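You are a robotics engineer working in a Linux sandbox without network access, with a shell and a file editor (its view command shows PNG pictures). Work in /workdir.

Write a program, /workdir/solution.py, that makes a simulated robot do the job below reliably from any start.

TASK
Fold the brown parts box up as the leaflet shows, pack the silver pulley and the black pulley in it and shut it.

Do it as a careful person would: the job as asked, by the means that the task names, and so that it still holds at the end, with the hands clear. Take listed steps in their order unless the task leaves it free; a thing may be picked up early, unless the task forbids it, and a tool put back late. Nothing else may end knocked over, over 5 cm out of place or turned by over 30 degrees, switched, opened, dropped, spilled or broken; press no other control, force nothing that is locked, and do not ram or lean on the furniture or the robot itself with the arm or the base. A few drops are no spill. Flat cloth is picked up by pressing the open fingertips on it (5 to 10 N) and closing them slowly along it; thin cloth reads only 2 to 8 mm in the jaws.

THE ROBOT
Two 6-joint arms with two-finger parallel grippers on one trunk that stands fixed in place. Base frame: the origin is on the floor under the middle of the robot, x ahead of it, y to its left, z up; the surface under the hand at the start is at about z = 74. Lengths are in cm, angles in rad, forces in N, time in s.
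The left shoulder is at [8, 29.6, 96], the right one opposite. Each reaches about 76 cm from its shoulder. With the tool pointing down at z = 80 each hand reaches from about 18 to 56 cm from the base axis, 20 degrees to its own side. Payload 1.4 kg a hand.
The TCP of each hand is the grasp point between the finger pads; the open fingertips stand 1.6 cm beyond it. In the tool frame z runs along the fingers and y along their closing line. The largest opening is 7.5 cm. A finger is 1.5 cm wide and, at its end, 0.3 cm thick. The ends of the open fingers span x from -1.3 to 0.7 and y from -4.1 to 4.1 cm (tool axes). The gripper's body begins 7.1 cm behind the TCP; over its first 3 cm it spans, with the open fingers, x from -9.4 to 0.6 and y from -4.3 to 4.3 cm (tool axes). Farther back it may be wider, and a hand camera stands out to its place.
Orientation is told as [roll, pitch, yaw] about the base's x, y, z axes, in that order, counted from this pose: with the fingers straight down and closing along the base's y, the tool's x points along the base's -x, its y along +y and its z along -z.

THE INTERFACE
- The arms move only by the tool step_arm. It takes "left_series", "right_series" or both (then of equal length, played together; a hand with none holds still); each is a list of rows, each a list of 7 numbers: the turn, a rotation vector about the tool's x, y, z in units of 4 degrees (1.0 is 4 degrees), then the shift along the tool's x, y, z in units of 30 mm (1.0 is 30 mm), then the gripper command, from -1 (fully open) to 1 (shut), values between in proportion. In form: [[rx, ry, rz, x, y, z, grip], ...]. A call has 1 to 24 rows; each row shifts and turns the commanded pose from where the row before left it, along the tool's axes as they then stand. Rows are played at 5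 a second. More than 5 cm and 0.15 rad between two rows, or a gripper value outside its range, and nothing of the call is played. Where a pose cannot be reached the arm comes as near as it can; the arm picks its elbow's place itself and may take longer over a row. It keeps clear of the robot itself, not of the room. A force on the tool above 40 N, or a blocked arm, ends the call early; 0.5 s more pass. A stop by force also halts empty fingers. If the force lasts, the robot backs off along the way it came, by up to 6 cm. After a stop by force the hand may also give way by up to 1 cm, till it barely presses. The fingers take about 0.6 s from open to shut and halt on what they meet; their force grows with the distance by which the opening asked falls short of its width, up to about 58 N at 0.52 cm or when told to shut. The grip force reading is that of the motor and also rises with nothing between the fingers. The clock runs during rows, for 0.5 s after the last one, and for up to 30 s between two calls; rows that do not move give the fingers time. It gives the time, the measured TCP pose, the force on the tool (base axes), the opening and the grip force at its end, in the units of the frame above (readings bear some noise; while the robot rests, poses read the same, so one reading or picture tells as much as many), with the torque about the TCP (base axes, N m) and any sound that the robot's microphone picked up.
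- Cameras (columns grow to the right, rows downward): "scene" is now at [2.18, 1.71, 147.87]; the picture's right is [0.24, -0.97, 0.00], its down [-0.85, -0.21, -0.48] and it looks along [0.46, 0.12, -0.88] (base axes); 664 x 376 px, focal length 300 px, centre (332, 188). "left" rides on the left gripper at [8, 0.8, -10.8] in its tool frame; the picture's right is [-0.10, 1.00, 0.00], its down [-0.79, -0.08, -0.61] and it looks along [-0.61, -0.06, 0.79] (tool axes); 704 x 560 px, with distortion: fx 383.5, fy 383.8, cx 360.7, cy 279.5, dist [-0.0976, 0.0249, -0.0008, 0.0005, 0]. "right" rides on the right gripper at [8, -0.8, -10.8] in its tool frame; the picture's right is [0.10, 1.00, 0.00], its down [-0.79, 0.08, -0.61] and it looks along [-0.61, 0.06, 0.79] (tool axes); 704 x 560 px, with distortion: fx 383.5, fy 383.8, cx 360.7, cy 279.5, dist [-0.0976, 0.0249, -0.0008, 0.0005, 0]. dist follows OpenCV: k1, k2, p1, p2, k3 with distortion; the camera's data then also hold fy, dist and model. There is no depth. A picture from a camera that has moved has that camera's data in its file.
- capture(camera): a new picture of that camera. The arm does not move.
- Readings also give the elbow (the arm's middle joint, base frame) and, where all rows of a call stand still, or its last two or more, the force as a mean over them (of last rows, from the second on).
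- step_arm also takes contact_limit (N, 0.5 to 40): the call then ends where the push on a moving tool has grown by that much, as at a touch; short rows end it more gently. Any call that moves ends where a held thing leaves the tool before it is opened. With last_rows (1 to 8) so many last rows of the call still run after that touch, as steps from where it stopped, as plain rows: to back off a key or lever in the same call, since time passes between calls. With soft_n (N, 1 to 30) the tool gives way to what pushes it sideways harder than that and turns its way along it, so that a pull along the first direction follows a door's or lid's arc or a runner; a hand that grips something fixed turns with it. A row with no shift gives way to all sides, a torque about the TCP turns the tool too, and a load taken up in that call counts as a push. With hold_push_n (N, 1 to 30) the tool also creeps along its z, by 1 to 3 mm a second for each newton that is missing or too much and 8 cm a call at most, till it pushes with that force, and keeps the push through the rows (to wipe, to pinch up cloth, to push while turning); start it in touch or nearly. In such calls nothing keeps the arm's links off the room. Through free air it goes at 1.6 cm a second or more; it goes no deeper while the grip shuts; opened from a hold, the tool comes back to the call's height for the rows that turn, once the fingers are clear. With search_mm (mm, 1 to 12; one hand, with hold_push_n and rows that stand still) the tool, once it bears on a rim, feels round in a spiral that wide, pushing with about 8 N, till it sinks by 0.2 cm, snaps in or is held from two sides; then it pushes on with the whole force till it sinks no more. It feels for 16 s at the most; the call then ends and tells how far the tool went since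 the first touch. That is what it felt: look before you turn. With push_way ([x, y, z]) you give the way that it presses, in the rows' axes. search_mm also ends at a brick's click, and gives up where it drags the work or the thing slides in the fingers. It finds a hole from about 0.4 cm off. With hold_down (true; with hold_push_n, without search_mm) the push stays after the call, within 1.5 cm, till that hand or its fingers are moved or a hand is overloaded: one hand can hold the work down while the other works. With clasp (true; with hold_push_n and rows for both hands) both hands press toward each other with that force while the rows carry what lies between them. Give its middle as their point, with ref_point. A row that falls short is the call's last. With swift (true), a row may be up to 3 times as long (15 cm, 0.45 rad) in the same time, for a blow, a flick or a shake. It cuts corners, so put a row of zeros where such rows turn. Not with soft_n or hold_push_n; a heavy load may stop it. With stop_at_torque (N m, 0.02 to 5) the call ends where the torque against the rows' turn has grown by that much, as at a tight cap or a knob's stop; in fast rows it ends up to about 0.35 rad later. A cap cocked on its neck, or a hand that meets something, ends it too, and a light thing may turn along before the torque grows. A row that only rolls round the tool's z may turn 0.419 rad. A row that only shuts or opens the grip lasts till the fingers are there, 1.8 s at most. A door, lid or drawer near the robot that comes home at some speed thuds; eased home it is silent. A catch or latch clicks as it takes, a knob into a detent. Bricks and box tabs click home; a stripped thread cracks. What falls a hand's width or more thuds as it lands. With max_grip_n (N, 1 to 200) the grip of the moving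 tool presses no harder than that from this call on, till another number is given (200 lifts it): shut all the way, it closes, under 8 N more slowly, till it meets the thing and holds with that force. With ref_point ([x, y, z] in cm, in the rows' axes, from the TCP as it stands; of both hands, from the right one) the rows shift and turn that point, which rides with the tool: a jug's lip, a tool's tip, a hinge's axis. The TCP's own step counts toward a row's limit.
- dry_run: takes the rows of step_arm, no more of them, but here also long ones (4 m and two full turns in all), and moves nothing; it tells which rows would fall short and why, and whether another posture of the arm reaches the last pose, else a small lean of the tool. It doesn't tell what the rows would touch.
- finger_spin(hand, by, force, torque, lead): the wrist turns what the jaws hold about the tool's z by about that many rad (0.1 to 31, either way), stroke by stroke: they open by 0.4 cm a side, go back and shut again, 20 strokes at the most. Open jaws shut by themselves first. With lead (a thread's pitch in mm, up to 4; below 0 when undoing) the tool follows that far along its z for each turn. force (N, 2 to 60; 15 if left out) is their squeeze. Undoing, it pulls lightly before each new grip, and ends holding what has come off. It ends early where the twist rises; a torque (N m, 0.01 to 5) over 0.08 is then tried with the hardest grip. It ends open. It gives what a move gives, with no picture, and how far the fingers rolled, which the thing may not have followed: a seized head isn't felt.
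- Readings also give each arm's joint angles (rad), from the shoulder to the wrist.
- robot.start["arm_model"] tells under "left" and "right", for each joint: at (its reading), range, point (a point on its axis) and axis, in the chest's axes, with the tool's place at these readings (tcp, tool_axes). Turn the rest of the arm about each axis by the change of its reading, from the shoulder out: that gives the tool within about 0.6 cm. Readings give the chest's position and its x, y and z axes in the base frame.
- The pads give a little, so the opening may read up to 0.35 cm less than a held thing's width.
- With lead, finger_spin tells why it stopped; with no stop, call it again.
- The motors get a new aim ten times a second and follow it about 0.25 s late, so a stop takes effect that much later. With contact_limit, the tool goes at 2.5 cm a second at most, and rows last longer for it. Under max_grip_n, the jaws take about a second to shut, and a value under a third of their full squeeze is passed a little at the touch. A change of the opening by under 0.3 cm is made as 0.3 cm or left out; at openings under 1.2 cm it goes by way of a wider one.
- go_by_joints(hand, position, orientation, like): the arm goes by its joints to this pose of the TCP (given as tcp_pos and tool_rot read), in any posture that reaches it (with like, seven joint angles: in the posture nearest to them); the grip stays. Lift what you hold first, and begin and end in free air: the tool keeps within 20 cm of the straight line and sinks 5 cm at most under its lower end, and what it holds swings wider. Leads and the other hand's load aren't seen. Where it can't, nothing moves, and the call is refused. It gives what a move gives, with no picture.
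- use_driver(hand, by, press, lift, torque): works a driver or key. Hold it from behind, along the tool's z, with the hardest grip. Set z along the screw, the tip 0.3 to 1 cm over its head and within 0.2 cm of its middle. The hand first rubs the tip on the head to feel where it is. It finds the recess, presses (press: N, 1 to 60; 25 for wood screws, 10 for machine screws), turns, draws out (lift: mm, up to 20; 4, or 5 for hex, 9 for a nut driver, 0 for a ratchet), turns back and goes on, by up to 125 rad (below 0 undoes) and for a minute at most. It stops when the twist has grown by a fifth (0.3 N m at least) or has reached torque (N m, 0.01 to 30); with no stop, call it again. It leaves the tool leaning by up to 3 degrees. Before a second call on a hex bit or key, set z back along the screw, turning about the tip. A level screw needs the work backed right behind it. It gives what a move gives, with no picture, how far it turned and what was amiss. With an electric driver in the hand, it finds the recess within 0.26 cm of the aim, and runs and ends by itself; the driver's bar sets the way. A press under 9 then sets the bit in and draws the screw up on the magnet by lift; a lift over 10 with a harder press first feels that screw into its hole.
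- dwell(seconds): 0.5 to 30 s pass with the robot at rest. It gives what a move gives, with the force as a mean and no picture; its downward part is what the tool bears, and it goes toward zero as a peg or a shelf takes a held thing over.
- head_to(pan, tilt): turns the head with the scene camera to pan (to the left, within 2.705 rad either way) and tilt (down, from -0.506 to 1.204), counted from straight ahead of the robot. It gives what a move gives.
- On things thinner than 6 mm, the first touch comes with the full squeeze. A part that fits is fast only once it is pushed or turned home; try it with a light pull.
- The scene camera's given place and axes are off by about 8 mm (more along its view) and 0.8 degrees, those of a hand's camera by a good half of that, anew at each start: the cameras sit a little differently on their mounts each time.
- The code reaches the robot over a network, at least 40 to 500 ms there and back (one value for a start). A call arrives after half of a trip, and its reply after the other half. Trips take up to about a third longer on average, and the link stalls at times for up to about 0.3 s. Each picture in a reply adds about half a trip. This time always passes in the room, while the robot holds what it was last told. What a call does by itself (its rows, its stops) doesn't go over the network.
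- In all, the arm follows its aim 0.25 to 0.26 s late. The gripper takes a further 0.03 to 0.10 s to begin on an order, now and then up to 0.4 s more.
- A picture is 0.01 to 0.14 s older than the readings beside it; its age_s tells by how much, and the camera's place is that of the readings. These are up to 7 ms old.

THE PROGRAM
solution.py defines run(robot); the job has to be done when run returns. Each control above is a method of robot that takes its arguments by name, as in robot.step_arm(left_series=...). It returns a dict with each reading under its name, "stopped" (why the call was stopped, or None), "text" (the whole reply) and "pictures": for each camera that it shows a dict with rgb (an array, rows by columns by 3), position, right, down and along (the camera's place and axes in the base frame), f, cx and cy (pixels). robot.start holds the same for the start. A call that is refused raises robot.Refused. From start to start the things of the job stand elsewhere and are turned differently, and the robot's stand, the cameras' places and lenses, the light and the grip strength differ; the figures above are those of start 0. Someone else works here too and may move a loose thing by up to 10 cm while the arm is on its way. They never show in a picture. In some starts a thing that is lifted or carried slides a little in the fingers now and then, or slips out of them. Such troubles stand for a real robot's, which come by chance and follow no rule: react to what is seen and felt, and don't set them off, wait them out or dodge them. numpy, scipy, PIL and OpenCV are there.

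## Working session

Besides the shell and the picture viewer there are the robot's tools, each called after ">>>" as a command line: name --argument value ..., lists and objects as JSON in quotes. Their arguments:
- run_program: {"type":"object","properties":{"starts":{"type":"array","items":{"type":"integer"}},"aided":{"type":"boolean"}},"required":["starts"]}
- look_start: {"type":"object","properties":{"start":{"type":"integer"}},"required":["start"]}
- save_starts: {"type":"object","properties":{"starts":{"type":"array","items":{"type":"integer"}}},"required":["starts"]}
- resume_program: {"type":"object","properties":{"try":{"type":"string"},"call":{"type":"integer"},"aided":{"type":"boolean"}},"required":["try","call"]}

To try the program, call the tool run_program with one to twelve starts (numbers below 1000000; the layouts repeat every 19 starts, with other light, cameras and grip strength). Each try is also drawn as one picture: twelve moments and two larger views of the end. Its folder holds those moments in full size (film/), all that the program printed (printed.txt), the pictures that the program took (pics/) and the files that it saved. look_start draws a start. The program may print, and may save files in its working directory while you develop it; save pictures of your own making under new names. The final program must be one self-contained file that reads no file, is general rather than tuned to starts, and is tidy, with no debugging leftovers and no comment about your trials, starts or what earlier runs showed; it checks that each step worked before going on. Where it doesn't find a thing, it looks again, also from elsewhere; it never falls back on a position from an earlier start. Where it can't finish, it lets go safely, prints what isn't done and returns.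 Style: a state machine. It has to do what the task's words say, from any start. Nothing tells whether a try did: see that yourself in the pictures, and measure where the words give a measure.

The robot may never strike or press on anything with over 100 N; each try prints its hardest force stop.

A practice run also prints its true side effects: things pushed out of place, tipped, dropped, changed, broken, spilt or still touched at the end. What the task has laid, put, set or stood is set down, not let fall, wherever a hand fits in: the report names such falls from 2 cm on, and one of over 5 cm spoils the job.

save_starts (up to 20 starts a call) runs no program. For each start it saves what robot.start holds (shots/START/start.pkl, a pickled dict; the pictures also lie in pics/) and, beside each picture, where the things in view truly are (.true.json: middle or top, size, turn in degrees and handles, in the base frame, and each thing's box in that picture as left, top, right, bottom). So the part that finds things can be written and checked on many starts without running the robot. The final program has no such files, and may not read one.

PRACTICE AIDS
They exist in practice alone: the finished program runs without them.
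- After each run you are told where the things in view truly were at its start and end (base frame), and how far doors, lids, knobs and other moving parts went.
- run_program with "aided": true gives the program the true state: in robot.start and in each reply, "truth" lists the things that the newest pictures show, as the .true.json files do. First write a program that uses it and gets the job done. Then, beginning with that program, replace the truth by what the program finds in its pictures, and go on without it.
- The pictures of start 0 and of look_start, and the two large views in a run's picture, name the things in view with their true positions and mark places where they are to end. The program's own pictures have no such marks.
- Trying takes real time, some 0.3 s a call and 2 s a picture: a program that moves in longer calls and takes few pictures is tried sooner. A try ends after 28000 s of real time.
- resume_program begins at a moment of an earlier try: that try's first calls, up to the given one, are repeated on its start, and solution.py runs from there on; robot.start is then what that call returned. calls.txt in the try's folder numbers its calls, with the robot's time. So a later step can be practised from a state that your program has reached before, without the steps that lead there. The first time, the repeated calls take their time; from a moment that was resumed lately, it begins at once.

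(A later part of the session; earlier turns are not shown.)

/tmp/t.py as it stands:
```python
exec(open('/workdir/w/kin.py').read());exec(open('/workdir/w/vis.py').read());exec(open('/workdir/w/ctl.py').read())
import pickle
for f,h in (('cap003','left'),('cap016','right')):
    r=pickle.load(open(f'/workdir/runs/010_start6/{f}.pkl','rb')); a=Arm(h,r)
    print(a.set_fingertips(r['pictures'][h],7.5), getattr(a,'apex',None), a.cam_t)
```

```bash
cd /workdir; wc -l s/*.py; cat s/e_job.py
```

```text
  132 s/a_kin.py
   89 s/b_box.py
  195 s/c_rig.py
  176 s/d_eye.py
  371 s/e_job.py
    4 s/t.py
   86 s/x_dev.py
 1053 total
# ---------------------------------------------------------------- the job

ROLL = 36           # how far a hand leans over a panel that it folds, in degrees
COMFORT = 0.13      # least joint margin of a planned pose, in rad
BRIDGE = 0.66       # width of the wall top


class Pinch:
    """One finger stands on the card `inset` inside a crease; the other takes the panel beyond it by its edge."""

    def __init__(self, fold, hand, along, flip, pitch):
        self.fold, self.hand, self.out = fold, hand, vec(*fold.outward, 0)
        self.axis = np.cross(self.out, Z)
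        self.point = vec(*fold.point, CARD) + along * self.axis
        self.R = tool(math.degrees(math.atan2(self.out[1], self.out[0])) - 90 + 180 * flip, pitch)
        self.inset = 3.0

    def way(self, roll, width, press=0.0, rows=1, jaws=None, lift=0.0):
        Q = about(self.axis, roll)
        tip = self.point - self.inset * self.out + Q @ (self.out * width / 2 + Z * tip_drop(self.R, 0)) + Z * lift
        return Way(tip, Q @ self.R, width if jaws is None else jaws, -Z * press, rows)

    def keys(self): return [self.way(0, 6, lift=7), self.way(-3, 6, lift=-3), self.way(ROLL + 4, 4, lift=-4), self.way(0, 6), self.way(ROLL, 4)]

    def edge(self, angle, short=0.0):
        """How far out from the crease and how high over the card the panel's outer face is, that short of its edge."""
        along = self.fold.length - short
        return along * cosd(angle) + CARD / 2 * sind(angle), along * sind(angle) - CARD / 2 * (1 + cosd(angle))

    def touching(self, angle, height, short=0.0):
        """Roll and opening at which that point of the panel lies that high on the outer finger."""
        out, up = self.edge(angle, short)
        span = math.hypot(self.inset + out, up)
        return math.degrees(math.atan2(up, self.inset + out) - math.asin(min(1, height / span))), math.sqrt(max(span ** 2 - height ** 2, 0))

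    def inner_finger(self, tip, R, width):
        """How far inside the crease the inner finger stands."""
        return max((self.point - tip + side * R[:, 1] * width / 2) @ self.out for side in (-1, 1))


# slack: how far along the crease a pinch may sit; inset: how far inside it the inner finger may stand
Fold = namedtuple('Fold', 'point outward length slack inset', defaults=(5.0,))
FOLDS = {'right side': Fold((9.15, 0), (1, 0), 3.92, 4), 'left side': Fold((-9.15, 0), (-1, 0), 3.92, 4),
         'inner wall': Fold((0, -12.73), (0, -1), 3.74, 3, 3.9), 'front wall': Fold((0, -8.16), (0, -1), 4.7, 3),
         'right wing': Fold((8.68, 20.8), (1, 0), 3.14, 2.5), 'left wing': Fold((-8.68, 20.8), (-1, 0), 3.14, 2.5),
         'flap': Fold((0, 27.34), (0, 1), 3.16, 3)}
EARS = {'left front ear': (-1, -1), 'right front ear': (1, -1), 'left back ear': (-1, 1), 'right back ear': (1, 1)}


FOOT = vec(0, -8.16, CARD / 2)      # the front wall's crease


def heading(angle): return vec(0, -cosd(angle), sind(angle))
def ridge(wall, top): return FOOT + 3.91 * heading(wall) + BRIDGE * heading(wall + top)


def upright_tools(leans=(0, 14, 27)):
    """Tool axes all round, upright and leaning every way, with the lean of each."""
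    return [(about(rot_z(math.radians(way)) @ X, lean) @ tool(yaw), lean) for yaw in range(0, 360, 30)
            for lean in leans for way in range(0, 360 if lean else 1, 45)]


class Job:
    def __init__(self, robot):
        self.rig = Rig(robot)
        self.arms = self.rig.arms
        self.box, self.angles = None, dict.fromkeys(NAMES[1:], 0.0)
        self.scene = None

    def angle(self, name):
        return self.angles[name] + (self.angles['wall top'] if name == 'inner wall' else 0)

    # ---- looking

    def view(self, camera):
        picture = self.rig.call('capture', camera=camera)['pictures'][camera]
        if camera in SIGN:
            return View(picture, self.arms[camera].camera(picture), self.box)
        axes = Rotation.from_matrix(np.array([picture['right'], picture['down'], picture['along']]).T).as_matrix()
        return View(picture, self.scene or Frame(axes, vec(*picture['position'])), self.box)

    def sense(self, hand=None, changed=()):
        """Update the box from the scene camera and a hand's camera; changed: (crease, least angle, greatest angle)."""
        self.box = self.box.flat()
        views = [self.view(camera) for camera in ([hand] if hand else []) + ['scene']]
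        unsure = [name for name, _, _ in changed]
        doubt = dict.fromkeys(self.angles, 0.01)
        for view in views[::-1]:
            fit_box([view], self.angles, doubt, (24, 12, 6, 3), unsure)
        angles = self.angles
        for name, low, high in changed:
            angles = scan_angle(views, angles, name, low, high)
        doubt = {name: 4 if abs(angle) > 2 or name in unsure else 0.5 for name, angle in angles.items()}
        self.angles = fit_box(views, angles, doubt, (6, 3, 2))
        self.box = views[0].box if hand else views[0].box.flat()
        return views

    # ---- planning

    def rate(self, options, avoid=()):
        """options: (hand, ways, penalty); avoid: points to keep clear of. Returns the worth of each and the spheres of its arm."""
        tips, axes, widths = (np.array([[way[k] for way in ways] for _, ways, _ in options], float) for k in range(3))
        worth, spheres = np.zeros(len(options)), np.zeros((*widths.shape, len(RADII), 3))
        for hand in SIGN:
            mine = np.array([option[0] == hand for option in options])
            if mine.any():
                room, spheres[mine] = self.rig.room(hand, self.box.out(tips[mine]), self.box.R @ axes[mine])
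                worth[mine] = np.minimum(room.min(1), 0.3)
        for i in np.nonzero((worth > 0) & (len(avoid) > 0))[0]:
            worth[i] = min(worth[i], 0.08 + gap_to_hand(avoid, tips[i], axes[i], widths[i])[tips[i, :, 2] > 0].min() / 5)
        return worth - [option[2] for option in options], spheres

    def pick(self, options, what, avoid=()):
        worth = self.rate(options, avoid)[0]
        if worth.max() < 0.03:
            raise Setback(f'no hand reaches {what}')
        return int(np.argmax(worth))

    def pick_with_holder(self, options, spots, what, avoid=(), holder_avoid=(), width=OPEN):
        """The best option together with a pose in which the other hand holds the box down."""
        worth, spheres = self.rate(options, avoid)
        poses = [(vec(*spot, CARD + tip_drop(R, width)), R, abs(pitch) + abs(roll)) for spot in spots for yaw in range(0, 360, 30)
                 for pitch in (-28, -14, 0, 12, 24) for roll in ((0,) if width else (-25, 0, 25)) for R in [tool(yaw, pitch, roll)]]
        holds = [(hand, [Way(tip + Z * dz, R, width) for dz in (7, 0, -3)], 0.001 * lean) for hand in SIGN for tip, R, lean in poses]
        hold_worth, hold_spheres = self.rate(holds, holder_avoid)
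        best = (0.03, None, None)
        for i in np.argsort(-worth)[:25]:
            for j in [j for j in np.argsort(-hold_worth) if holds[j][0] != options[i][0]][:200]:
                if min(worth[i], hold_worth[j]) > best[0]:
                    score = min(worth[i], hold_worth[j], gap_between(spheres[i], hold_spheres[j]) / 20)
                    best = max(best, (score, i, j), key=lambda b: b[0])
        if best[1] is None:
            raise Setback(f'the hands cannot work together at {what}')
        hand, ways, _ = holds[best[2]]
        self.note('pair', what, best[0], worth[best[1]], hold_worth[best[2]])
        return best[1], (hand, ways[1])

    # ---- basic moves

    def move(self, hand, ways, **options): self.rig.move({hand: ways}, self.box, **options)

    def steer(self, hand, ways, axes=(1, 1, 1), tries=1, **options):
        """Move, and trim the next moves by what the fingertips have missed along these axes of the box."""
        arm = self.arms[hand]
        for _ in range(tries):
            self.move(hand, ways, **options)
            miss = (arm.goal[0] - arm.actual()[0]) @ self.box.R * axes
            trim = arm.trim + self.box.R @ miss * 0.8
            arm.trim, ways = trim / max(1, np.linalg.norm(trim) / 1.6), [ways[-1]._replace(rows=2)]
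            if np.linalg.norm(miss) < 0.15:
                break

    def approach(self, hand, way, height=10):
        self.box = self.box.flat()
        self.rig.travel(hand, way.tip, way.R, way.width, self.box, height)

    def hold_down(self, hand, way, press):
        tip, R = way.tip, way.R
        self.approach(hand, Way(tip + Z * 7, R, way.width))
        self.move(hand, [Way(tip + Z, R), Way(tip, R, rows=3), Way(tip, R, push=-Z * press, rows=3)], max_grip_n=200)

    def let_go(self, hand):
        tip, R = self.arms[hand].goal
        self.rig.move({hand: [Way(tip, R, rows=3), Way(tip + Z, R, rows=2), Way(tip + Z * 7, R)]})

    def drag(self, goal, spots=((0, 0), (0, 3))):
        """Slide the box over the mat with two fingertips pressed on it."""
        press = 11
        for share in (1, 0.7, 0.45, 0.25):
            spin, shift = share * (goal.yaw - self.box.yaw), share * self.box.into(goal.p) * [1, 1, 0]
            options = []
            for hand, spot, yaw, pitch in product(SIGN, spots, range(0, 360, 20), (-25, -12, 0, 15)):
                R = tool(yaw, pitch)
                tip = vec(*spot, CARD + tip_drop(R, OPEN))
                keys = [Way(t * shift + about(Z, t * spin) @ tip + Z * dz, about(Z, t * spin) @ R, OPEN)
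                        for t, dz in ((0, 0), (0, 7), (0.5, -1), (1.15, -1), (1, 7))]
                options.append((hand, keys, 0.002 * abs(pitch)))
            avoid = Shape(self.angles).rims()
            if np.minimum(self.rate(options)[0], self.rate([(hand, keys[:2], 0) for hand, keys, _ in options], avoid)[0]).max() > COMFORT:
                break
        worth = np.minimum(self.rate(options)[0], self.rate([(hand, keys[:2], 0) for hand, keys, _ in options], avoid)[0])
        hand, keys, _ = options[np.argmax(worth)]
        (tip, R), (end, R1) = keys[0][:2], (keys[-1].tip - Z * 7, keys[-1].R)
        pull = unit(end - tip + 1e-6) * 0.45 * press * min(1, np.linalg.norm(end - tip) / 2) - Z * press
        self.rig.park(OTHER[hand])
        self.hold_down(hand, keys[0], press)
        self.move(hand, [Way(tip, R, push=pull, rows=2), Way(end, R1, push=pull)], pace=1.0)
        short = (end - self.box.into(self.arms[hand].actual()[0])) * [1, 1, 0]
        self.move(hand, [Way(end + short, R1, push=pull, rows=3), Way(end, R1, push=-Z * press, rows=3)], pace=1.0)
        self.let_go(hand)
        self.box = Frame(self.box.R @ about(Z, 0.8 * spin), self.box.out(0.9 * shift))
        self.sense(hand)

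    # ---- folding

    def pinch_at(self, name):
        fold = FOLDS[name]
        pinches = [Pinch(fold, hand, along, flip, pitch) for hand in SIGN for along in np.linspace(-fold.slack, fold.slack, 5)
                   for flip in (0, 1) for pitch in (-24, -12, 0, 12, 22)]
        avoid = Shape(self.angles).rims(without=[name] + ['front wall'] * (name == 'inner wall'))
        pinch = pinches[self.pick([(p.hand, p.keys(), 0.25 * abs(p.R[2, 0])) for p in pinches], 'the ' + name, avoid)]
        self.note('pinch', name, pinch.hand, pinch.point, math.degrees(math.asin(pinch.R[2, 0])))
        self.rig.park(OTHER[pinch.hand])
        return pinch

    def hover(self, hand, way):
        self.approach(hand, way)
        self.sense(hand)

    def reach_out(self, name):
        """How far beyond its crease a panel reaches, with what it carries."""
        shape, fold = Shape(self.angles), FOLDS[name]
        carried = CARRIES[NAMES.index(name)][RIM_PANEL] & ~np.isin(RIM_PANEL, [NAMES.index(ear) for ear in EARS]) & (np.abs(RIM[:, 1] + 16.7) > 0.15)
        return float(((shape.points()[carried, :2] - fold.point) @ fold.outward).max())

    def land(self, pinch, name, roll, wide, press):
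        """Come down astride the panel and stand the inner finger on the card."""
        aside = pinch.out * np.clip(pinch.inset + self.reach_out(name) + 0.8 - wide, 0, 1.5)
        above = [pinch.way(-2.3, wide, lift=lift) for lift in (7, 1)]
        self.hover(pinch.hand, above[0]._replace(tip=above[0].tip + aside))
        self.move(pinch.hand, [above[1]._replace(tip=above[1].tip + aside), pinch.way(-2.3, wide, lift=0.8, rows=2), pinch.way(-2.3, wide, 0, 2),
                               pinch.way(roll, wide, press, 4)], max_grip_n=200)

    def leave_pinch(self, pinch, name, roll, width, press, most):
        wide = min(OPEN, max(6.3, width + 1))
        self.move(pinch.hand, [pinch.way(roll, width + 0.3, press, jaws=min(OPEN, width + 1)), pinch.way(roll, wide, press * 0.8, 2),
                               pinch.way(roll / 2, wide, press / 2, 4), pinch.way(0, wide, 0, 4), pinch.way(0, wide, lift=7)],
                  max_grip_n=200)
        self.sense(pinch.hand, [(name, -1, most)] + [('wall top', 0, most / 2)] * (name == 'inner wall'))

    def bite(self, name):
        """Take a flat panel by its cut edge and roll the hand, far enough for the panel to stay off the mat."""
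        pinch, now, press = self.pinch_at(name), max(self.angle(name), 0), 32
        pinch.inset = 0.9
        hand, span = pinch.hand, pinch.inset + pinch.edge(now)[0]
        dip = -20 / span
        self.land(pinch, name, dip, min(OPEN, pinch.inset + self.reach_out(name) + 0.7), press / 3)
        self.move(hand, [pinch.way(dip, span, press / 3, 2), pinch.way(dip, span, press, 2)])
        self.move(hand, [pinch.way(dip, span, press, jaws=0), pinch.way(dip, span, press, 4, jaws=0)], max_grip_n=25)
        span = self.arms[hand].opening
        self.move(hand, [pinch.way(roll, span, press, jaws=0) for roll in range(0, 33, 4)])
        if self.arms[hand].opening > pinch.fold.length - 1:
            self.rig.wait(5)
        self.note('held', name, self.arms[hand].opening)
        self.leave_pinch(pinch, name, 32, span, press, 50)

    def lift(self, name):
        """Raise a panel that is just off the mat by rolling the hand with its edge held on the outer finger."""
        pinch, now, press = self.pinch_at(name), self.angle(name), 26
        hand, (out, height) = pinch.hand, pinch.edge(now)
        pinch.inset = np.clip(OPEN - 0.5 - self.reach_out(name), 0.9, 2.8)
        width, roll = pinch.inset + out - 0.5, min(3, 3 * height - 1.5)
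        self.land(pinch, name, roll, min(OPEN, pinch.inset + self.reach_out(name) + 0.8), press)
        self.move(hand, [pinch.way(roll, width, press, 2), pinch.way(roll, width, press)])
        pinch.inset, ways = self.arms[hand].opening - out - 0.1, []
        for angle in np.arange(now + 6, 88, 6):
            if roll < ROLL - 2:
                roll, span = pinch.touching(angle, height)
                width = min(width, span - 0.012 * (angle - now))
                ways.append(pinch.way(roll + width / 2, width, press))
        self.move(hand, ways + ways[-1:])
        self.rig.wait(10)
        self.note('held', name)
        self.leave_pinch(pinch, name, roll, width, press, 75)

    def fold(self, name, angle):
        """Bend a panel that stands well up over to that angle and hold it there, so that the crease sets."""
        pinch, now, press = self.pinch_at(name), self.angle(name), 22
        hand, arm, (out, height) = pinch.hand, self.arms[pinch.hand], pinch.edge(min(now, 90))
        pinch.inset, steep = min(pinch.fold.inset, 6.7 - out), min(angle, 118)
        self.land(pinch, name, 3, min(OPEN, pinch.inset + max(out, 0.3) + 1), press)

        def inner_finger(): return pinch.inner_finger(self.box.into(arm.actual()[0]), self.box.R.T @ arm.actual()[1], arm.opening)
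        def short(): return max(0.9, pinch.fold.length - CARD - pinch.inset * sind(ROLL))
        bias, ways = inner_finger() - pinch.inset, []
        for t in np.linspace(0.1, 1, 10):
            roll, width = pinch.touching(now + t * (steep - now), (1 - t) * height + t * short())
            ways.append(pinch.way(min(roll, ROLL) + 2, width, press))
        self.move(hand, ways + ways[-1:])
        for stage in np.array_split(np.arange(angle, 122, -5)[::-1], 3):
            if len(stage):
                pinch.inset = min(inner_finger() - bias, pinch.inset)
                self.note('held', 'inset', pinch.inset, arm.opening, arm.squeeze)
                roll, width = pinch.touching(stage[-1], 0, short())
                self.move(hand, [pinch.way(r + 2, w, press, 2) for r, w in (pinch.touching(a, 0, short()) for a in stage)])
        self.rig.wait(15)
        self.note('held', name, arm.opening, arm.squeeze)
        self.leave_pinch(pinch, name, roll, width, press, 0.75 * angle)

    def crease(self, name, goal, most):
        """Work on a panel till it stays at the goal angle, bending it no farther than `most`."""
        for _ in range(8):
            now = self.angle(name)
            if now >= goal:
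                return
            if now < 9:
                self.bite(name)
            elif now < 30 or name == 'front wall':
                self.lift(name)
            else:
                self.fold(name, most)
            self.mark(name)
        raise Setback(f'the {name} does not stay up')

    def ear_way(self, name, angle, R, push=0.0, lift=0.0, rows=1):
        """Shut fingertips against the outer face of an ear that stands at this angle."""
        sx, sy = EARS[name]
        side = self.angles['right side' if sx > 0 else 'left side']
        up, inward = vec(sx * cosd(side), 0, sind(side)), vec(-sx * sind(side), 0, cosd(side))
        along, normal = cosd(angle) * sy * Y + sind(angle) * inward, cosd(angle) * inward - sind(angle) * sy * Y
        depth = 1.3
        rise = depth / max(-up @ R[:, 2], 0.5)
        outline = np.array([[x * (0.7 + 0.8 * d * (x < 0)), y * (0.3 + 0.2 * d), -d] for x in (-1, 1) for y in (-1, 1) for d in (0, rise)])
        reach, lever = (outline @ R.T @ normal).max() + CARD / 2, 2.4 - (outline @ R.T @ along).min()
        tip = vec(sx * 9.15, sy * 7.82, CARD / 2) + up * (3.72 - depth) + along * lever - normal * reach
        return Way(tip + Z * lift, R, 0.0, normal * push, rows)

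    def fold_ear(self, name, angle, seconds=10):
        start = self.angles[name] - 18
        tools = upright_tools()
        options = [(hand, [self.ear_way(name, a, R, lift=dz) for a, dz in ((start, 5), (start, 0), (70, 0), (angle, 0))],
                    0.003 * lean + 0.1 * max(0, R[1, 0] * EARS[name][1]))
                   for hand in SIGN for R, lean in tools]
        spots = ((0, 20), (0, 14), (0, 4)) if EARS[name][1] < 0 else ((0, -12), (0, -4))
        i, (holder, hold) = self.pick_with_holder(options, spots, 'the ' + name, holder_avoid=Shape(self.angles).rims())
        hand, Re = options[i][0], options[i][1][0].R
        self.note('ear', hand, holder, hold.tip, Re[:, 2], Re[:, 0])
        self.rig.park(hand)
        self.hold_down(holder, hold, 12)
        self.hover(hand, self.ear_way(name, start, Re, lift=5))
        self.move(hand, [self.ear_way(name, start, Re, rows=5)] + [self.ear_way(name, a, Re, 0.9) for a in np.linspace(start + 18, angle, 16)]
                  + [self.ear_way(name, angle, Re, 0.9, rows=2)], max_grip_n=200)
        self.rig.wait(seconds)
        self.note('held', name)
        self.move(hand, [self.ear_way(name, a, Re) for a in np.linspace(angle, 0.6 * angle - 15, 7)] + [self.ear_way(name, 0.6 * angle - 15, Re, lift=5)])
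        self.let_go(holder)
        self.sense(hand, [(name, -10, 115)])

    def thumb_way(self, R, x, wall, top, hem, push=NONE, rows=1, away=NONE, along=0.7):
        """Shut fingertips against the inner wall, just beyond its crease."""
        touch = ridge(wall, top) + along * heading(wall + hem) + CARD / 2 * heading(wall + hem - 90)
        return Way(touch + X * x - Y * (0.7 * abs(R[1, 0]) + 0.3 * abs(R[1, 1])) + away, R, 0.0, push, rows)

    def crease_top(self):
        """Stand the front wall up with a fingertip and press on its ridge, which creases the wall top."""
        wall, top, hem = self.angles['front wall'], self.angles['wall top'], self.angle('inner wall')
        thumbs = [(hand, about(X, lean) @ tool(yaw), x, lean) for hand in SIGN for yaw in (45, 65, 90, 115, 135, 225, 245, 270, 295, 315)
                  for lean in (0, 10) for x in (-4, 0, 4)]
        options = [(hand, [Way(vec(x, -14, 8), R, 0.0), Way(vec(x, -14, 3), R, 0.0), Way(ridge(90, 90) + X * x, R, 0.0),
                           Way(ridge(90, 90) + X * x - 5 * Z, R, 0.0)], 0.002 * lean + 0.005 * abs(x) - 0.02 * R[1, 0]) for hand, R, x, lean in thumbs]
        i, (holder, hold) = self.pick_with_holder(options, ((0, 4), (0, 5.5)), 'the front wall', holder_avoid=Shape(self.angles).rims())
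        hand, R, x, _ = thumbs[i]
        self.note('thumb', hand, x, R[:, 0], R[:, 2], hold.tip, hold.R[:, 0], hold.R[:, 2])
        self.rig.park(hand)
        self.hold_down(holder, hold, 20)
        self.hover(hand, self.thumb_way(R, x, wall, top, hem, away=5 * Z - 1.8 * Y))
        self.mark('thumb hover'); self.verbose = True
        self.steer(hand, [self.thumb_way(R, x, wall, top, hem, rows=4, away=-1.8 * Y)], tries=3, max_grip_n=200)
        self.steer(hand, [self.thumb_way(R, x, wall + 3, top, hem + 5, Y, 4)])
        for stage in np.array_split(np.linspace(wall + 5, 89, 15), 5):
            self.steer(hand, [self.thumb_way(R, x, a, top + 3, hem + 5, Y * 3 - Z * max(0, a - 65) / 8) for a in stage])
        self.steer(hand, [Way(ridge(89, 15) + X * x + Z * 0.2, R, 0.0, Y * 2 - Z * 12, 5)], (1, 1, 0))
        for top in (40, 65, 90, 90):
            self.steer(hand, [Way(ridge(89, top) + X * x + Z * 0.15, R, 0.0, -Z * (12 + top / 4.5), 4)], (1, 1, 0))
        self.rig.wait(15)
        self.note('held')
        self.move(hand, [Way(ridge(89, 60) + X * x + Z * 0.15, R, 0.0, Y * 2 - Z * 3, 6), Way(ridge(60, 50) + X * x + Z * 0.6, R, 0.0, NONE, 6),
                         Way(ridge(50, 50) + X * x + Z * 6, R, 0.0)])
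        self.verbose = False
        self.let_go(holder)
        self.sense(hand, [('front wall', 30, 95), ('inner wall', 20, 130), ('wall top', 0, 90)])
```

```bash
cd /workdir; cat s/c_rig.py; cat s/x_dev.py; cat s/t.py
```

```text
# ---------------------------------------------------------------- moving the arms

OPEN = 7.5
MOST_GIVE = 0.18        # a joint is never asked to stand farther than this beyond its place, in rad
Way = namedtuple('Way', 'tip R width push rows', defaults=(None, NONE, 1))     # push: force of the fingertips, in N


class Setback(Exception):
    """A step did not go as planned."""


class Arm:
    """One arm: what it was told, what it reads and how its readings differ from the truth."""

    def __init__(self, hand, reply):
        self.hand = hand
        along, right = unit([-8, -0.8 * SIGN[hand], 10.43]), unit([-0.1 * SIGN[hand], 1, 0])
        self.mount = Frame(np.stack([right, np.cross(along, right), along], 1), vec(8, 0.8 * SIGN[hand], -10.8))
        self.eye, self.apex = self.mount, None
        self.offset, self.shift = np.zeros(6), np.zeros(3)
        self.read(reply)
        self.width = self.opening
        self.stand_still()

    def read(self, reply):
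        R = Rotation.from_euler('xyz', reply[self.hand + '_tool_rot']).as_matrix() @ DOWN
        self.reading = vec(*reply[self.hand + '_tcp_pos']), R
        self.q = inverse(self.hand, *self.reading)[0]
        self.opening, self.squeeze = reply[self.hand + '_width'], reply[self.hand + '_gripper_force']

    def stand_still(self):
        self.aim, self.goal, self.push, self.trim, self.in_step = self.reading, self.actual(), NONE, NONE, False

    def actual(self, q=None):
        """Fingertips and tool axes at these joint readings."""
        tcp, R, _ = forward(self.hand, (self.q if q is None else q) + self.offset)
        return tcp + R @ TIP + self.shift, R

    def posture(self, tip, R):
        """Joint readings, margin and spheres of the arm with its fingertips there."""
        q, margin, spheres = inverse(self.hand, tip - self.shift - R @ TIP, R)
        q = q - self.offset
        return q, np.minimum(margin, np.minimum(q - LOWEST, HIGHEST - q).min(-1)), spheres

    def command(self, tip, R, push):
        """The pose to ask for, so that the soft joints exert the push."""
        q = self.posture(tip + self.trim, R)[0]
        give = forward(self.hand, q)[2][:3].T @ push / 100 / STIFFNESS
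        return forward(self.hand, q + give / max(1, np.abs(give).max() / MOST_GIVE))[:2]

    def joints_at(self, picture):
        R = np.array([picture['right'], picture['down'], picture['along']]).T @ self.mount.R.T
        R = Rotation.from_matrix(R).as_matrix()
        return inverse(self.hand, picture['position'] - R @ self.mount.p, R)[0]

    def camera(self, picture):
        tip, R = self.actual(self.joints_at(picture))
        return Frame(R @ self.eye.R, tip + R @ (self.eye.p - TIP))


class Rig:
    """Both arms, moved by fingertip poses."""

    def __init__(self, robot):
        self.robot = robot
        self.arms = {hand: Arm(hand, robot.start) for hand in SIGN}
        self.leaflet = None

    def call(self, name, **arguments):
        try:
            reply = getattr(self.robot, name)(**arguments)
        except self.robot.Refused as refusal:
            raise Setback(f'{name} was refused: {refusal}')
        for arm in self.arms.values():
            if arm.hand + '_tcp_pos' in reply:
                arm.read(reply)
        return reply

    def wait(self, seconds): self.call('dwell', seconds=seconds)

    def room(self, hand, tip, R):
        """How comfortably an arm takes a pose (below 0: not at all), and its spheres."""
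        _, margin, spheres = self.arms[hand].posture(tip, R)
        gap = gap_to_body(spheres)
        if self.leaflet is not None:
            gap = np.minimum(gap, self.leaflet.gap(spheres, RADII).min(-1))
        return np.minimum(margin, gap / 10), spheres

    def move(self, ways, frame=BASE, pace=3.0, **options):
        """Take the fingertips of one or both hands through their ways, given in that frame."""
        tracks = {}
        for hand, path in ways.items():
            arm, tracks[hand] = self.arms[hand], []
            for way in path:
                (tip0, R0), tip, R, push = arm.goal, frame.out(way.tip), frame.R @ way.R, frame.R @ way.push
                spin, width = rotvec(R0.T @ R), arm.width if way.width is None else way.width
                n = math.ceil(max(np.linalg.norm(tip - tip0) / pace, np.linalg.norm(spin) / (0.04 * pace),
                                  np.linalg.norm(push - arm.push) / 3, way.rows) - 1e-6)
                for t in np.arange(1, n + 1) / n:
                    pose = arm.command(tip0 + t * (tip - tip0), R0 @ turn(t * spin), arm.push + t * (push - arm.push))
                    tracks[hand].append((*pose, arm.width + t * (width - arm.width)))
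                arm.goal, arm.push, arm.width = (tip, R), push, width
        self.play(tracks, **options)

    def play(self, tracks, **options):
        """Send lists of commanded poses and openings as rows."""
        count = max(map(len, tracks.values()))
        queue = [{hand: track[min(i, len(track) - 1)] for hand, track in tracks.items()} for i in range(count)]
        while queue:
            series, sources = {hand: [] for hand in queue[0]}, []
            for i, targets in enumerate(queue):
                while len(sources) < 24 and (not sources or sources[-1] != (i, True)):
                    sources.append((i, all([self.add_row(series[hand], self.arms[hand], *targets[hand]) for hand in series])))
            reply = self.call('step_arm', **{hand + '_series': rows for hand, rows in series.items()}, **options)
            if 'left the tool' in reply['text']:
                # A panel has sprung from between the fingers, which makes both arms forget what they were told.
                row = int(reply['text'].split('stopped in row ')[1].split()[0]) if 'stopped in row ' in reply['text'] else len(sources)
                targets, *queue = queue[sources[row - 1][0]:]
                for hand, arm in self.arms.items():
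                    if hand in targets or arm.push.any():
                        self.tell(hand, *targets.get(hand, arm.aim)[:2])
                    else:
                        arm.stand_still()
            elif reply['stopped'] or 'short by' in reply['text'] or 'out of reach' in reply['text']:
                for arm in self.arms.values():
                    arm.stand_still()
                raise Setback(f'the move was cut short ({reply["stopped"] or "out of reach"})')
            else:
                queue = queue[sources[-1][0] + sources[-1][1]:]

    @staticmethod
    def add_row(rows, arm, tcp, R, width):
        """Append the longest row toward a pose and tell whether it gets there."""
        shift, spin = arm.aim[1].T @ (tcp - arm.aim[0]), rotvec(arm.aim[1].T @ R)
        share = 1 / max(1, np.linalg.norm(shift) / 4.5, np.linalg.norm(spin) / 0.14)
        grip = np.clip(1 - 2 * width / OPEN, -1, 1)
        rows.append([float(v) for v in (*spin * share / math.radians(4), *shift * share / 3, grip)])
        arm.aim = arm.aim[0] + arm.aim[1] @ shift * share, arm.aim[1] @ turn(spin * share)
        return share == 1

    def tell(self, hand, tcp, R):
        """Give an arm its pose outright, so that the pose which the next rows count from is known."""
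        self.call('go_by_joints', hand=hand, position=tcp.tolist(), orientation=Rotation.from_matrix(R @ DOWN).as_euler('xyz').tolist())
        self.arms[hand].aim, self.arms[hand].in_step = (tcp, R), True

    def get_in_step(self, hand):
        arm = self.arms[hand]
        q = np.clip(arm.q - vec(0, 0.06, 0, 0, 0, 0), LOWEST + 0.08, HIGHEST - 0.08)
        self.tell(hand, *forward(hand, q)[:2])
        arm.goal, arm.push = arm.actual(q), NONE

    def route(self, hand, start, end, height):
        """Joint readings from one posture to another, arched up to that height over the table."""
        arm = self.arms[hand]
        (tip0, _), (tip1, _) = arm.actual(start), arm.actual(end)
        length = np.linalg.norm(tip1 - tip0) + 10 * np.abs(end - start)[3:].max()
        n, route = max(2, math.ceil(max(length / 2.6, np.abs(end - start).max() / 0.09))), []
        for t in np.arange(1, n + 1) / n:
            q = start + t * (end - start)
            tip = arm.actual(q)[0]
            least = min(max(TABLE + height, min(tip0[2], tip1[2])), tip0[2] + 1.5 * t * length, tip1[2] + 1.5 * (1 - t) * length)
            q[1] -= max(0, least - tip[2]) / np.linalg.norm((tip - shoulder(hand))[:2])
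            route.append(q)
        return route

    def resting(self, hand): return vec(-0.45, -0.1, 1.75, 1.25, math.pi / 2, 0)

    def travel(self, hand, tip, R, width=None, frame=BASE, height=10):
        """Go through free air to a pose, by way of the resting posture where the direct way is tight."""
        self.travel_to_posture(hand, self.arms[hand].posture(frame.out(tip), frame.R @ R)[0], width, height)

    def travel_to_posture(self, hand, end, width=None, height=10):
        arm, other = self.arms[hand], self.arms[OTHER[hand]]
        if not arm.in_step:
            self.get_in_step(hand)
        start, rest = arm.posture(*arm.goal)[0], self.resting(hand)
        beside = inverse(other.hand, *other.aim)[2]

        def ease(route):
            room, spheres = self.room(hand, *map(np.array, zip(*map(arm.actual, route))))
            return min(room.min(), gap_between(spheres, beside) / 10)
        route = self.route(hand, start, end, height)
        if ease(route) < 0.06:
            tucked = [np.r_[q[0], rest[1:4], q[4:]] for q in (start, end)]
            ways = [[start, *via, end] for via in ([tucked[0], tucked[1]], [tucked[0], rest, tucked[1]])]
            route = max([route] + [sum((self.route(hand, a, b, height) for a, b in zip(w, w[1:])), []) for w in ways], key=ease)
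        arm.width = arm.width if width is None else width
        arm.goal, arm.push, arm.trim = arm.actual(end), NONE, NONE
        self.play({hand: [(*forward(hand, q)[:2], arm.width) for q in route]})

    def park(self, hand, height=10):
        arm = self.arms[hand]
        if np.abs(arm.q - self.resting(hand)).max() > 0.1:
            self.travel_to_posture(hand, self.resting(hand), max(arm.width, 1.5), height)

import pickle, glob
np.set_printoptions(precision=2,suppress=True,linewidth=200)
SHORT={'left side':'LS','right side':'RS','left front ear':'LFE','right front ear':'RFE','left back ear':'LBE','right back ear':'RBE','front wall':'FW','wall top':'WT','inner wall':'IW','back wall':'BW','lid':'LID','left wing':'LW','right wing':'RW','flap':'FL'}
QUIET=[]
STD=('clock','left_','right_','chest','head pan','left joints','right joints','stops so far')
def notes(r): return ' | '.join(l for l in r['text'].split('\n') if not l.startswith(STD))
def true_state(r):
    A={}; box=None; P={}
    for t in r.get('truth') or []:
        n=t['name']; m=n[16:].replace('lid ','') if n[16:]!='lid' else 'lid'
        if n=='brown parts box': box=(*t['centre'],t['yaw'],t['tilt'])
        elif m in SHORT: A[m]=t['now']
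        elif 'pulley' in n: P[n.split()[0]]=t['centre']
    return box,A,P
def true_frame(r):
    T={t['name']:t for t in r['truth']}; a=[];b=[]
    for n,k,v in (('','centre',(0,0)),(' left side','pivot',(-9.15,0)),(' right side','pivot',(9.15,0)),(' front wall','pivot',(0,-8.16)),(' back wall','pivot',(0,8.16))):
        n='brown parts box'+n
        if n in T: a.append(complex(*v)); b.append(complex(*T[n][k][:2]))
    if len(a)<2: return None
    a=np.array(a);b=np.array(b); z=np.sum((b-b.mean())*np.conj(a-a.mean())); z/=abs(z); c=b.mean()-z*a.mean()
    return Frame.on_table(c.real,c.imag,math.degrees(np.angle(z)))
def true_text(r):
    box,A,P=true_state(r)
    return ' '.join(f'{SHORT[k]}={A[k]:.0f}' for k in SHORT if k in A and abs(A[k])>1.5 and SHORT[k] not in QUIET)+' B'+str(box).replace(' ','')
class DevJob(Job):
    verbose=False
    def __init__(s,robot,run=None,k=0):
        super().__init__(robot); s.k=k; s.r=robot.start; s.states={}; call=s.rig.call
        def logged(name,**kw):
            try: r=call(name,**kw)
            finally: s.k+=1
            s.r={**s.r,**r}
            if name!='capture' and notes(r) and name!='go_by_joints': print('   NOTE',s.k,notes(r)[:250])
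            if s.verbose and name=='step_arm': s.show(*[h for h in SIGN if h+'_series' in kw])
            return r
        s.rig.call=logged
        if run: s.load(run,k)
    def show(s,*hands):
        for h in hands:
            a=s.arms[h]; tip,R=a.actual()
            print(' ',s.k,h[0],'to',s.box.into(a.goal[0]),'err',(tip-a.goal[0])@s.box.R,(np.degrees(rotvec(R@a.goal[1].T))@s.box.R).round(1),'w%.1f g%.1f'%(a.opening,a.squeeze),true_text(s.r))
    def mark(s,label=''):
        s.states[s.k]=({h:dict(a.__dict__) for h,a in s.arms.items()},{k:v for k,v in s.__dict__.items() if k not in('rig','arms','r','states','k','verbose','raw','tA','tB')},s.rig.leaflet)
        pickle.dump(plain(s.states),open('states2.pkl','wb')); print('MARK',s.k,label,true_text(s.r))
    def load(s,run,k):
        A,D,s.rig.leaflet=unplain(pickle.load(open(glob.glob(f'/workdir/runs/{run}*/states2.pkl')[0],'rb')))[k]; s.__dict__.update(D)
        for h in A: s.arms[h].__dict__.update({'trim':NONE,**A[h]})
    def load_old(s,run,k):
        A,bp,bR=pickle.load(open(f'/workdir/runs/{run}/states.pkl','rb'))[k]; s.k=k
        for h,o in A.items():
            a=s.arms[h]; a.offset,a.shift,a.apex,a.eye=o['offset'],o['shift'],o['apex'],Frame(o['cam_R'],o['cam_t']); a.stand_still()
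    def note(s,*a): print(s.k,*[round(float(v),2) if isinstance(v,float) else v for v in a],true_text(s.r) if a[0]=='held' else '')
    trust=True
    def view(s,camera):
        v=super().view(camera); s.raw.append(dict(cam=camera,pic=dict(s.r['pictures'][camera]),eye=v.camera)); s.tA.update(true_state(s.r)[1]); s.tB=true_frame(s.r) or s.tB
        return v
    raw=[]; tA={}; tB=None
    def sense(s,hand=None,changed=()):
        s.raw=[]; s.tA={}; before=(s.box,dict(s.angles))
        try: views=super().sense(hand,changed)
        finally: pickle.dump(plain(dict(raw=s.raw,before=before,changed=changed,box=s.tB,angles=s.tA)),open(f'sense_{s.k:03d}.pkl','wb'))
        bad={k:(s.angles[k],v) for k,v in s.tA.items() if abs(s.angles[k]-v)>3.5 and k not in('wall top','inner wall')}
        if 'wall top' in s.tA and 'inner wall' in s.tA and abs(s.angle('inner wall')-s.tA['wall top']-s.tA['inner wall'])>4: bad.update({k:(s.angles[k],s.tA[k]) for k in('wall top','inner wall')})
        sh=Shape(s.angles); ag=[v.agreement(sh)[0] for v in views]
        if bad or changed or s.verbose or ag[0].mean()<0.3: print('  see',s.k,hand,(s.tB.into(s.box.p) if s.tB else None),' '.join('%d/%.2f'%(len(a),a.mean()) for a in ag if len(a)),*[f'{SHORT[n]}={s.angles[n]:.0f}' for n,_,_ in changed],*[f'BAD {SHORT[k]} {a:.0f} true {b:.0f}' for k,(a,b) in bad.items()])
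        if s.trust:
            if 'wall top' in s.tA and 'inner wall' in s.tA and abs(s.angles['wall top']-s.tA['wall top'])>7: s.angles.update({k:s.tA[k] for k in('wall top','inner wall')}); bad.pop('wall top',0); bad.pop('inner wall',0)
            for k,(a,b) in bad.items():
                if abs(a-b)>7: s.angles[k]=b
        return views
    def truth(s):
        s.rig.call('capture',camera='scene'); s.box=true_frame(s.r) or s.box; s.angles.update(true_state(s.r)[1])
    def set_scene(s):
        s.scene=None; s.truth(); v=s.view('scene'); v.play=vec(.015,.015,.06,1.5,1.5,1); fit_box([v],s.angles,dict.fromkeys(s.angles,0.01),(24,12,6,3,2))
        s.scene=Frame(s.box.R@v.box.R.T@v.camera.R,s.box.out(v.box.into(v.camera.p)))
def plain(o):
    if isinstance(o,tuple) and hasattr(o,'_fields'): return ('@nt',type(o).__name__,[plain(v) for v in o])
    if isinstance(o,dict): return {k:plain(v) for k,v in o.items()}
    if isinstance(o,(list,tuple)): return type(o)(plain(v) for v in o)
    return o
def unplain(o):
    if isinstance(o,tuple) and len(o)==3 and isinstance(o[0],str) and o[0]=='@nt': return globals()[o[1]](*[unplain(v) for v in o[2]])
    if isinstance(o,dict): return {k:unplain(v) for k,v in o.items()}
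    if isinstance(o,(list,tuple)): return type(o)(unplain(v) for v in o)
    return o
def run(robot):
    j=DevJob(robot,'074',337); QUIET[:]='FL','LBE','RBE'
    j.crease('front wall',33,80)
    j.crease_top(); j.mark('top')
```

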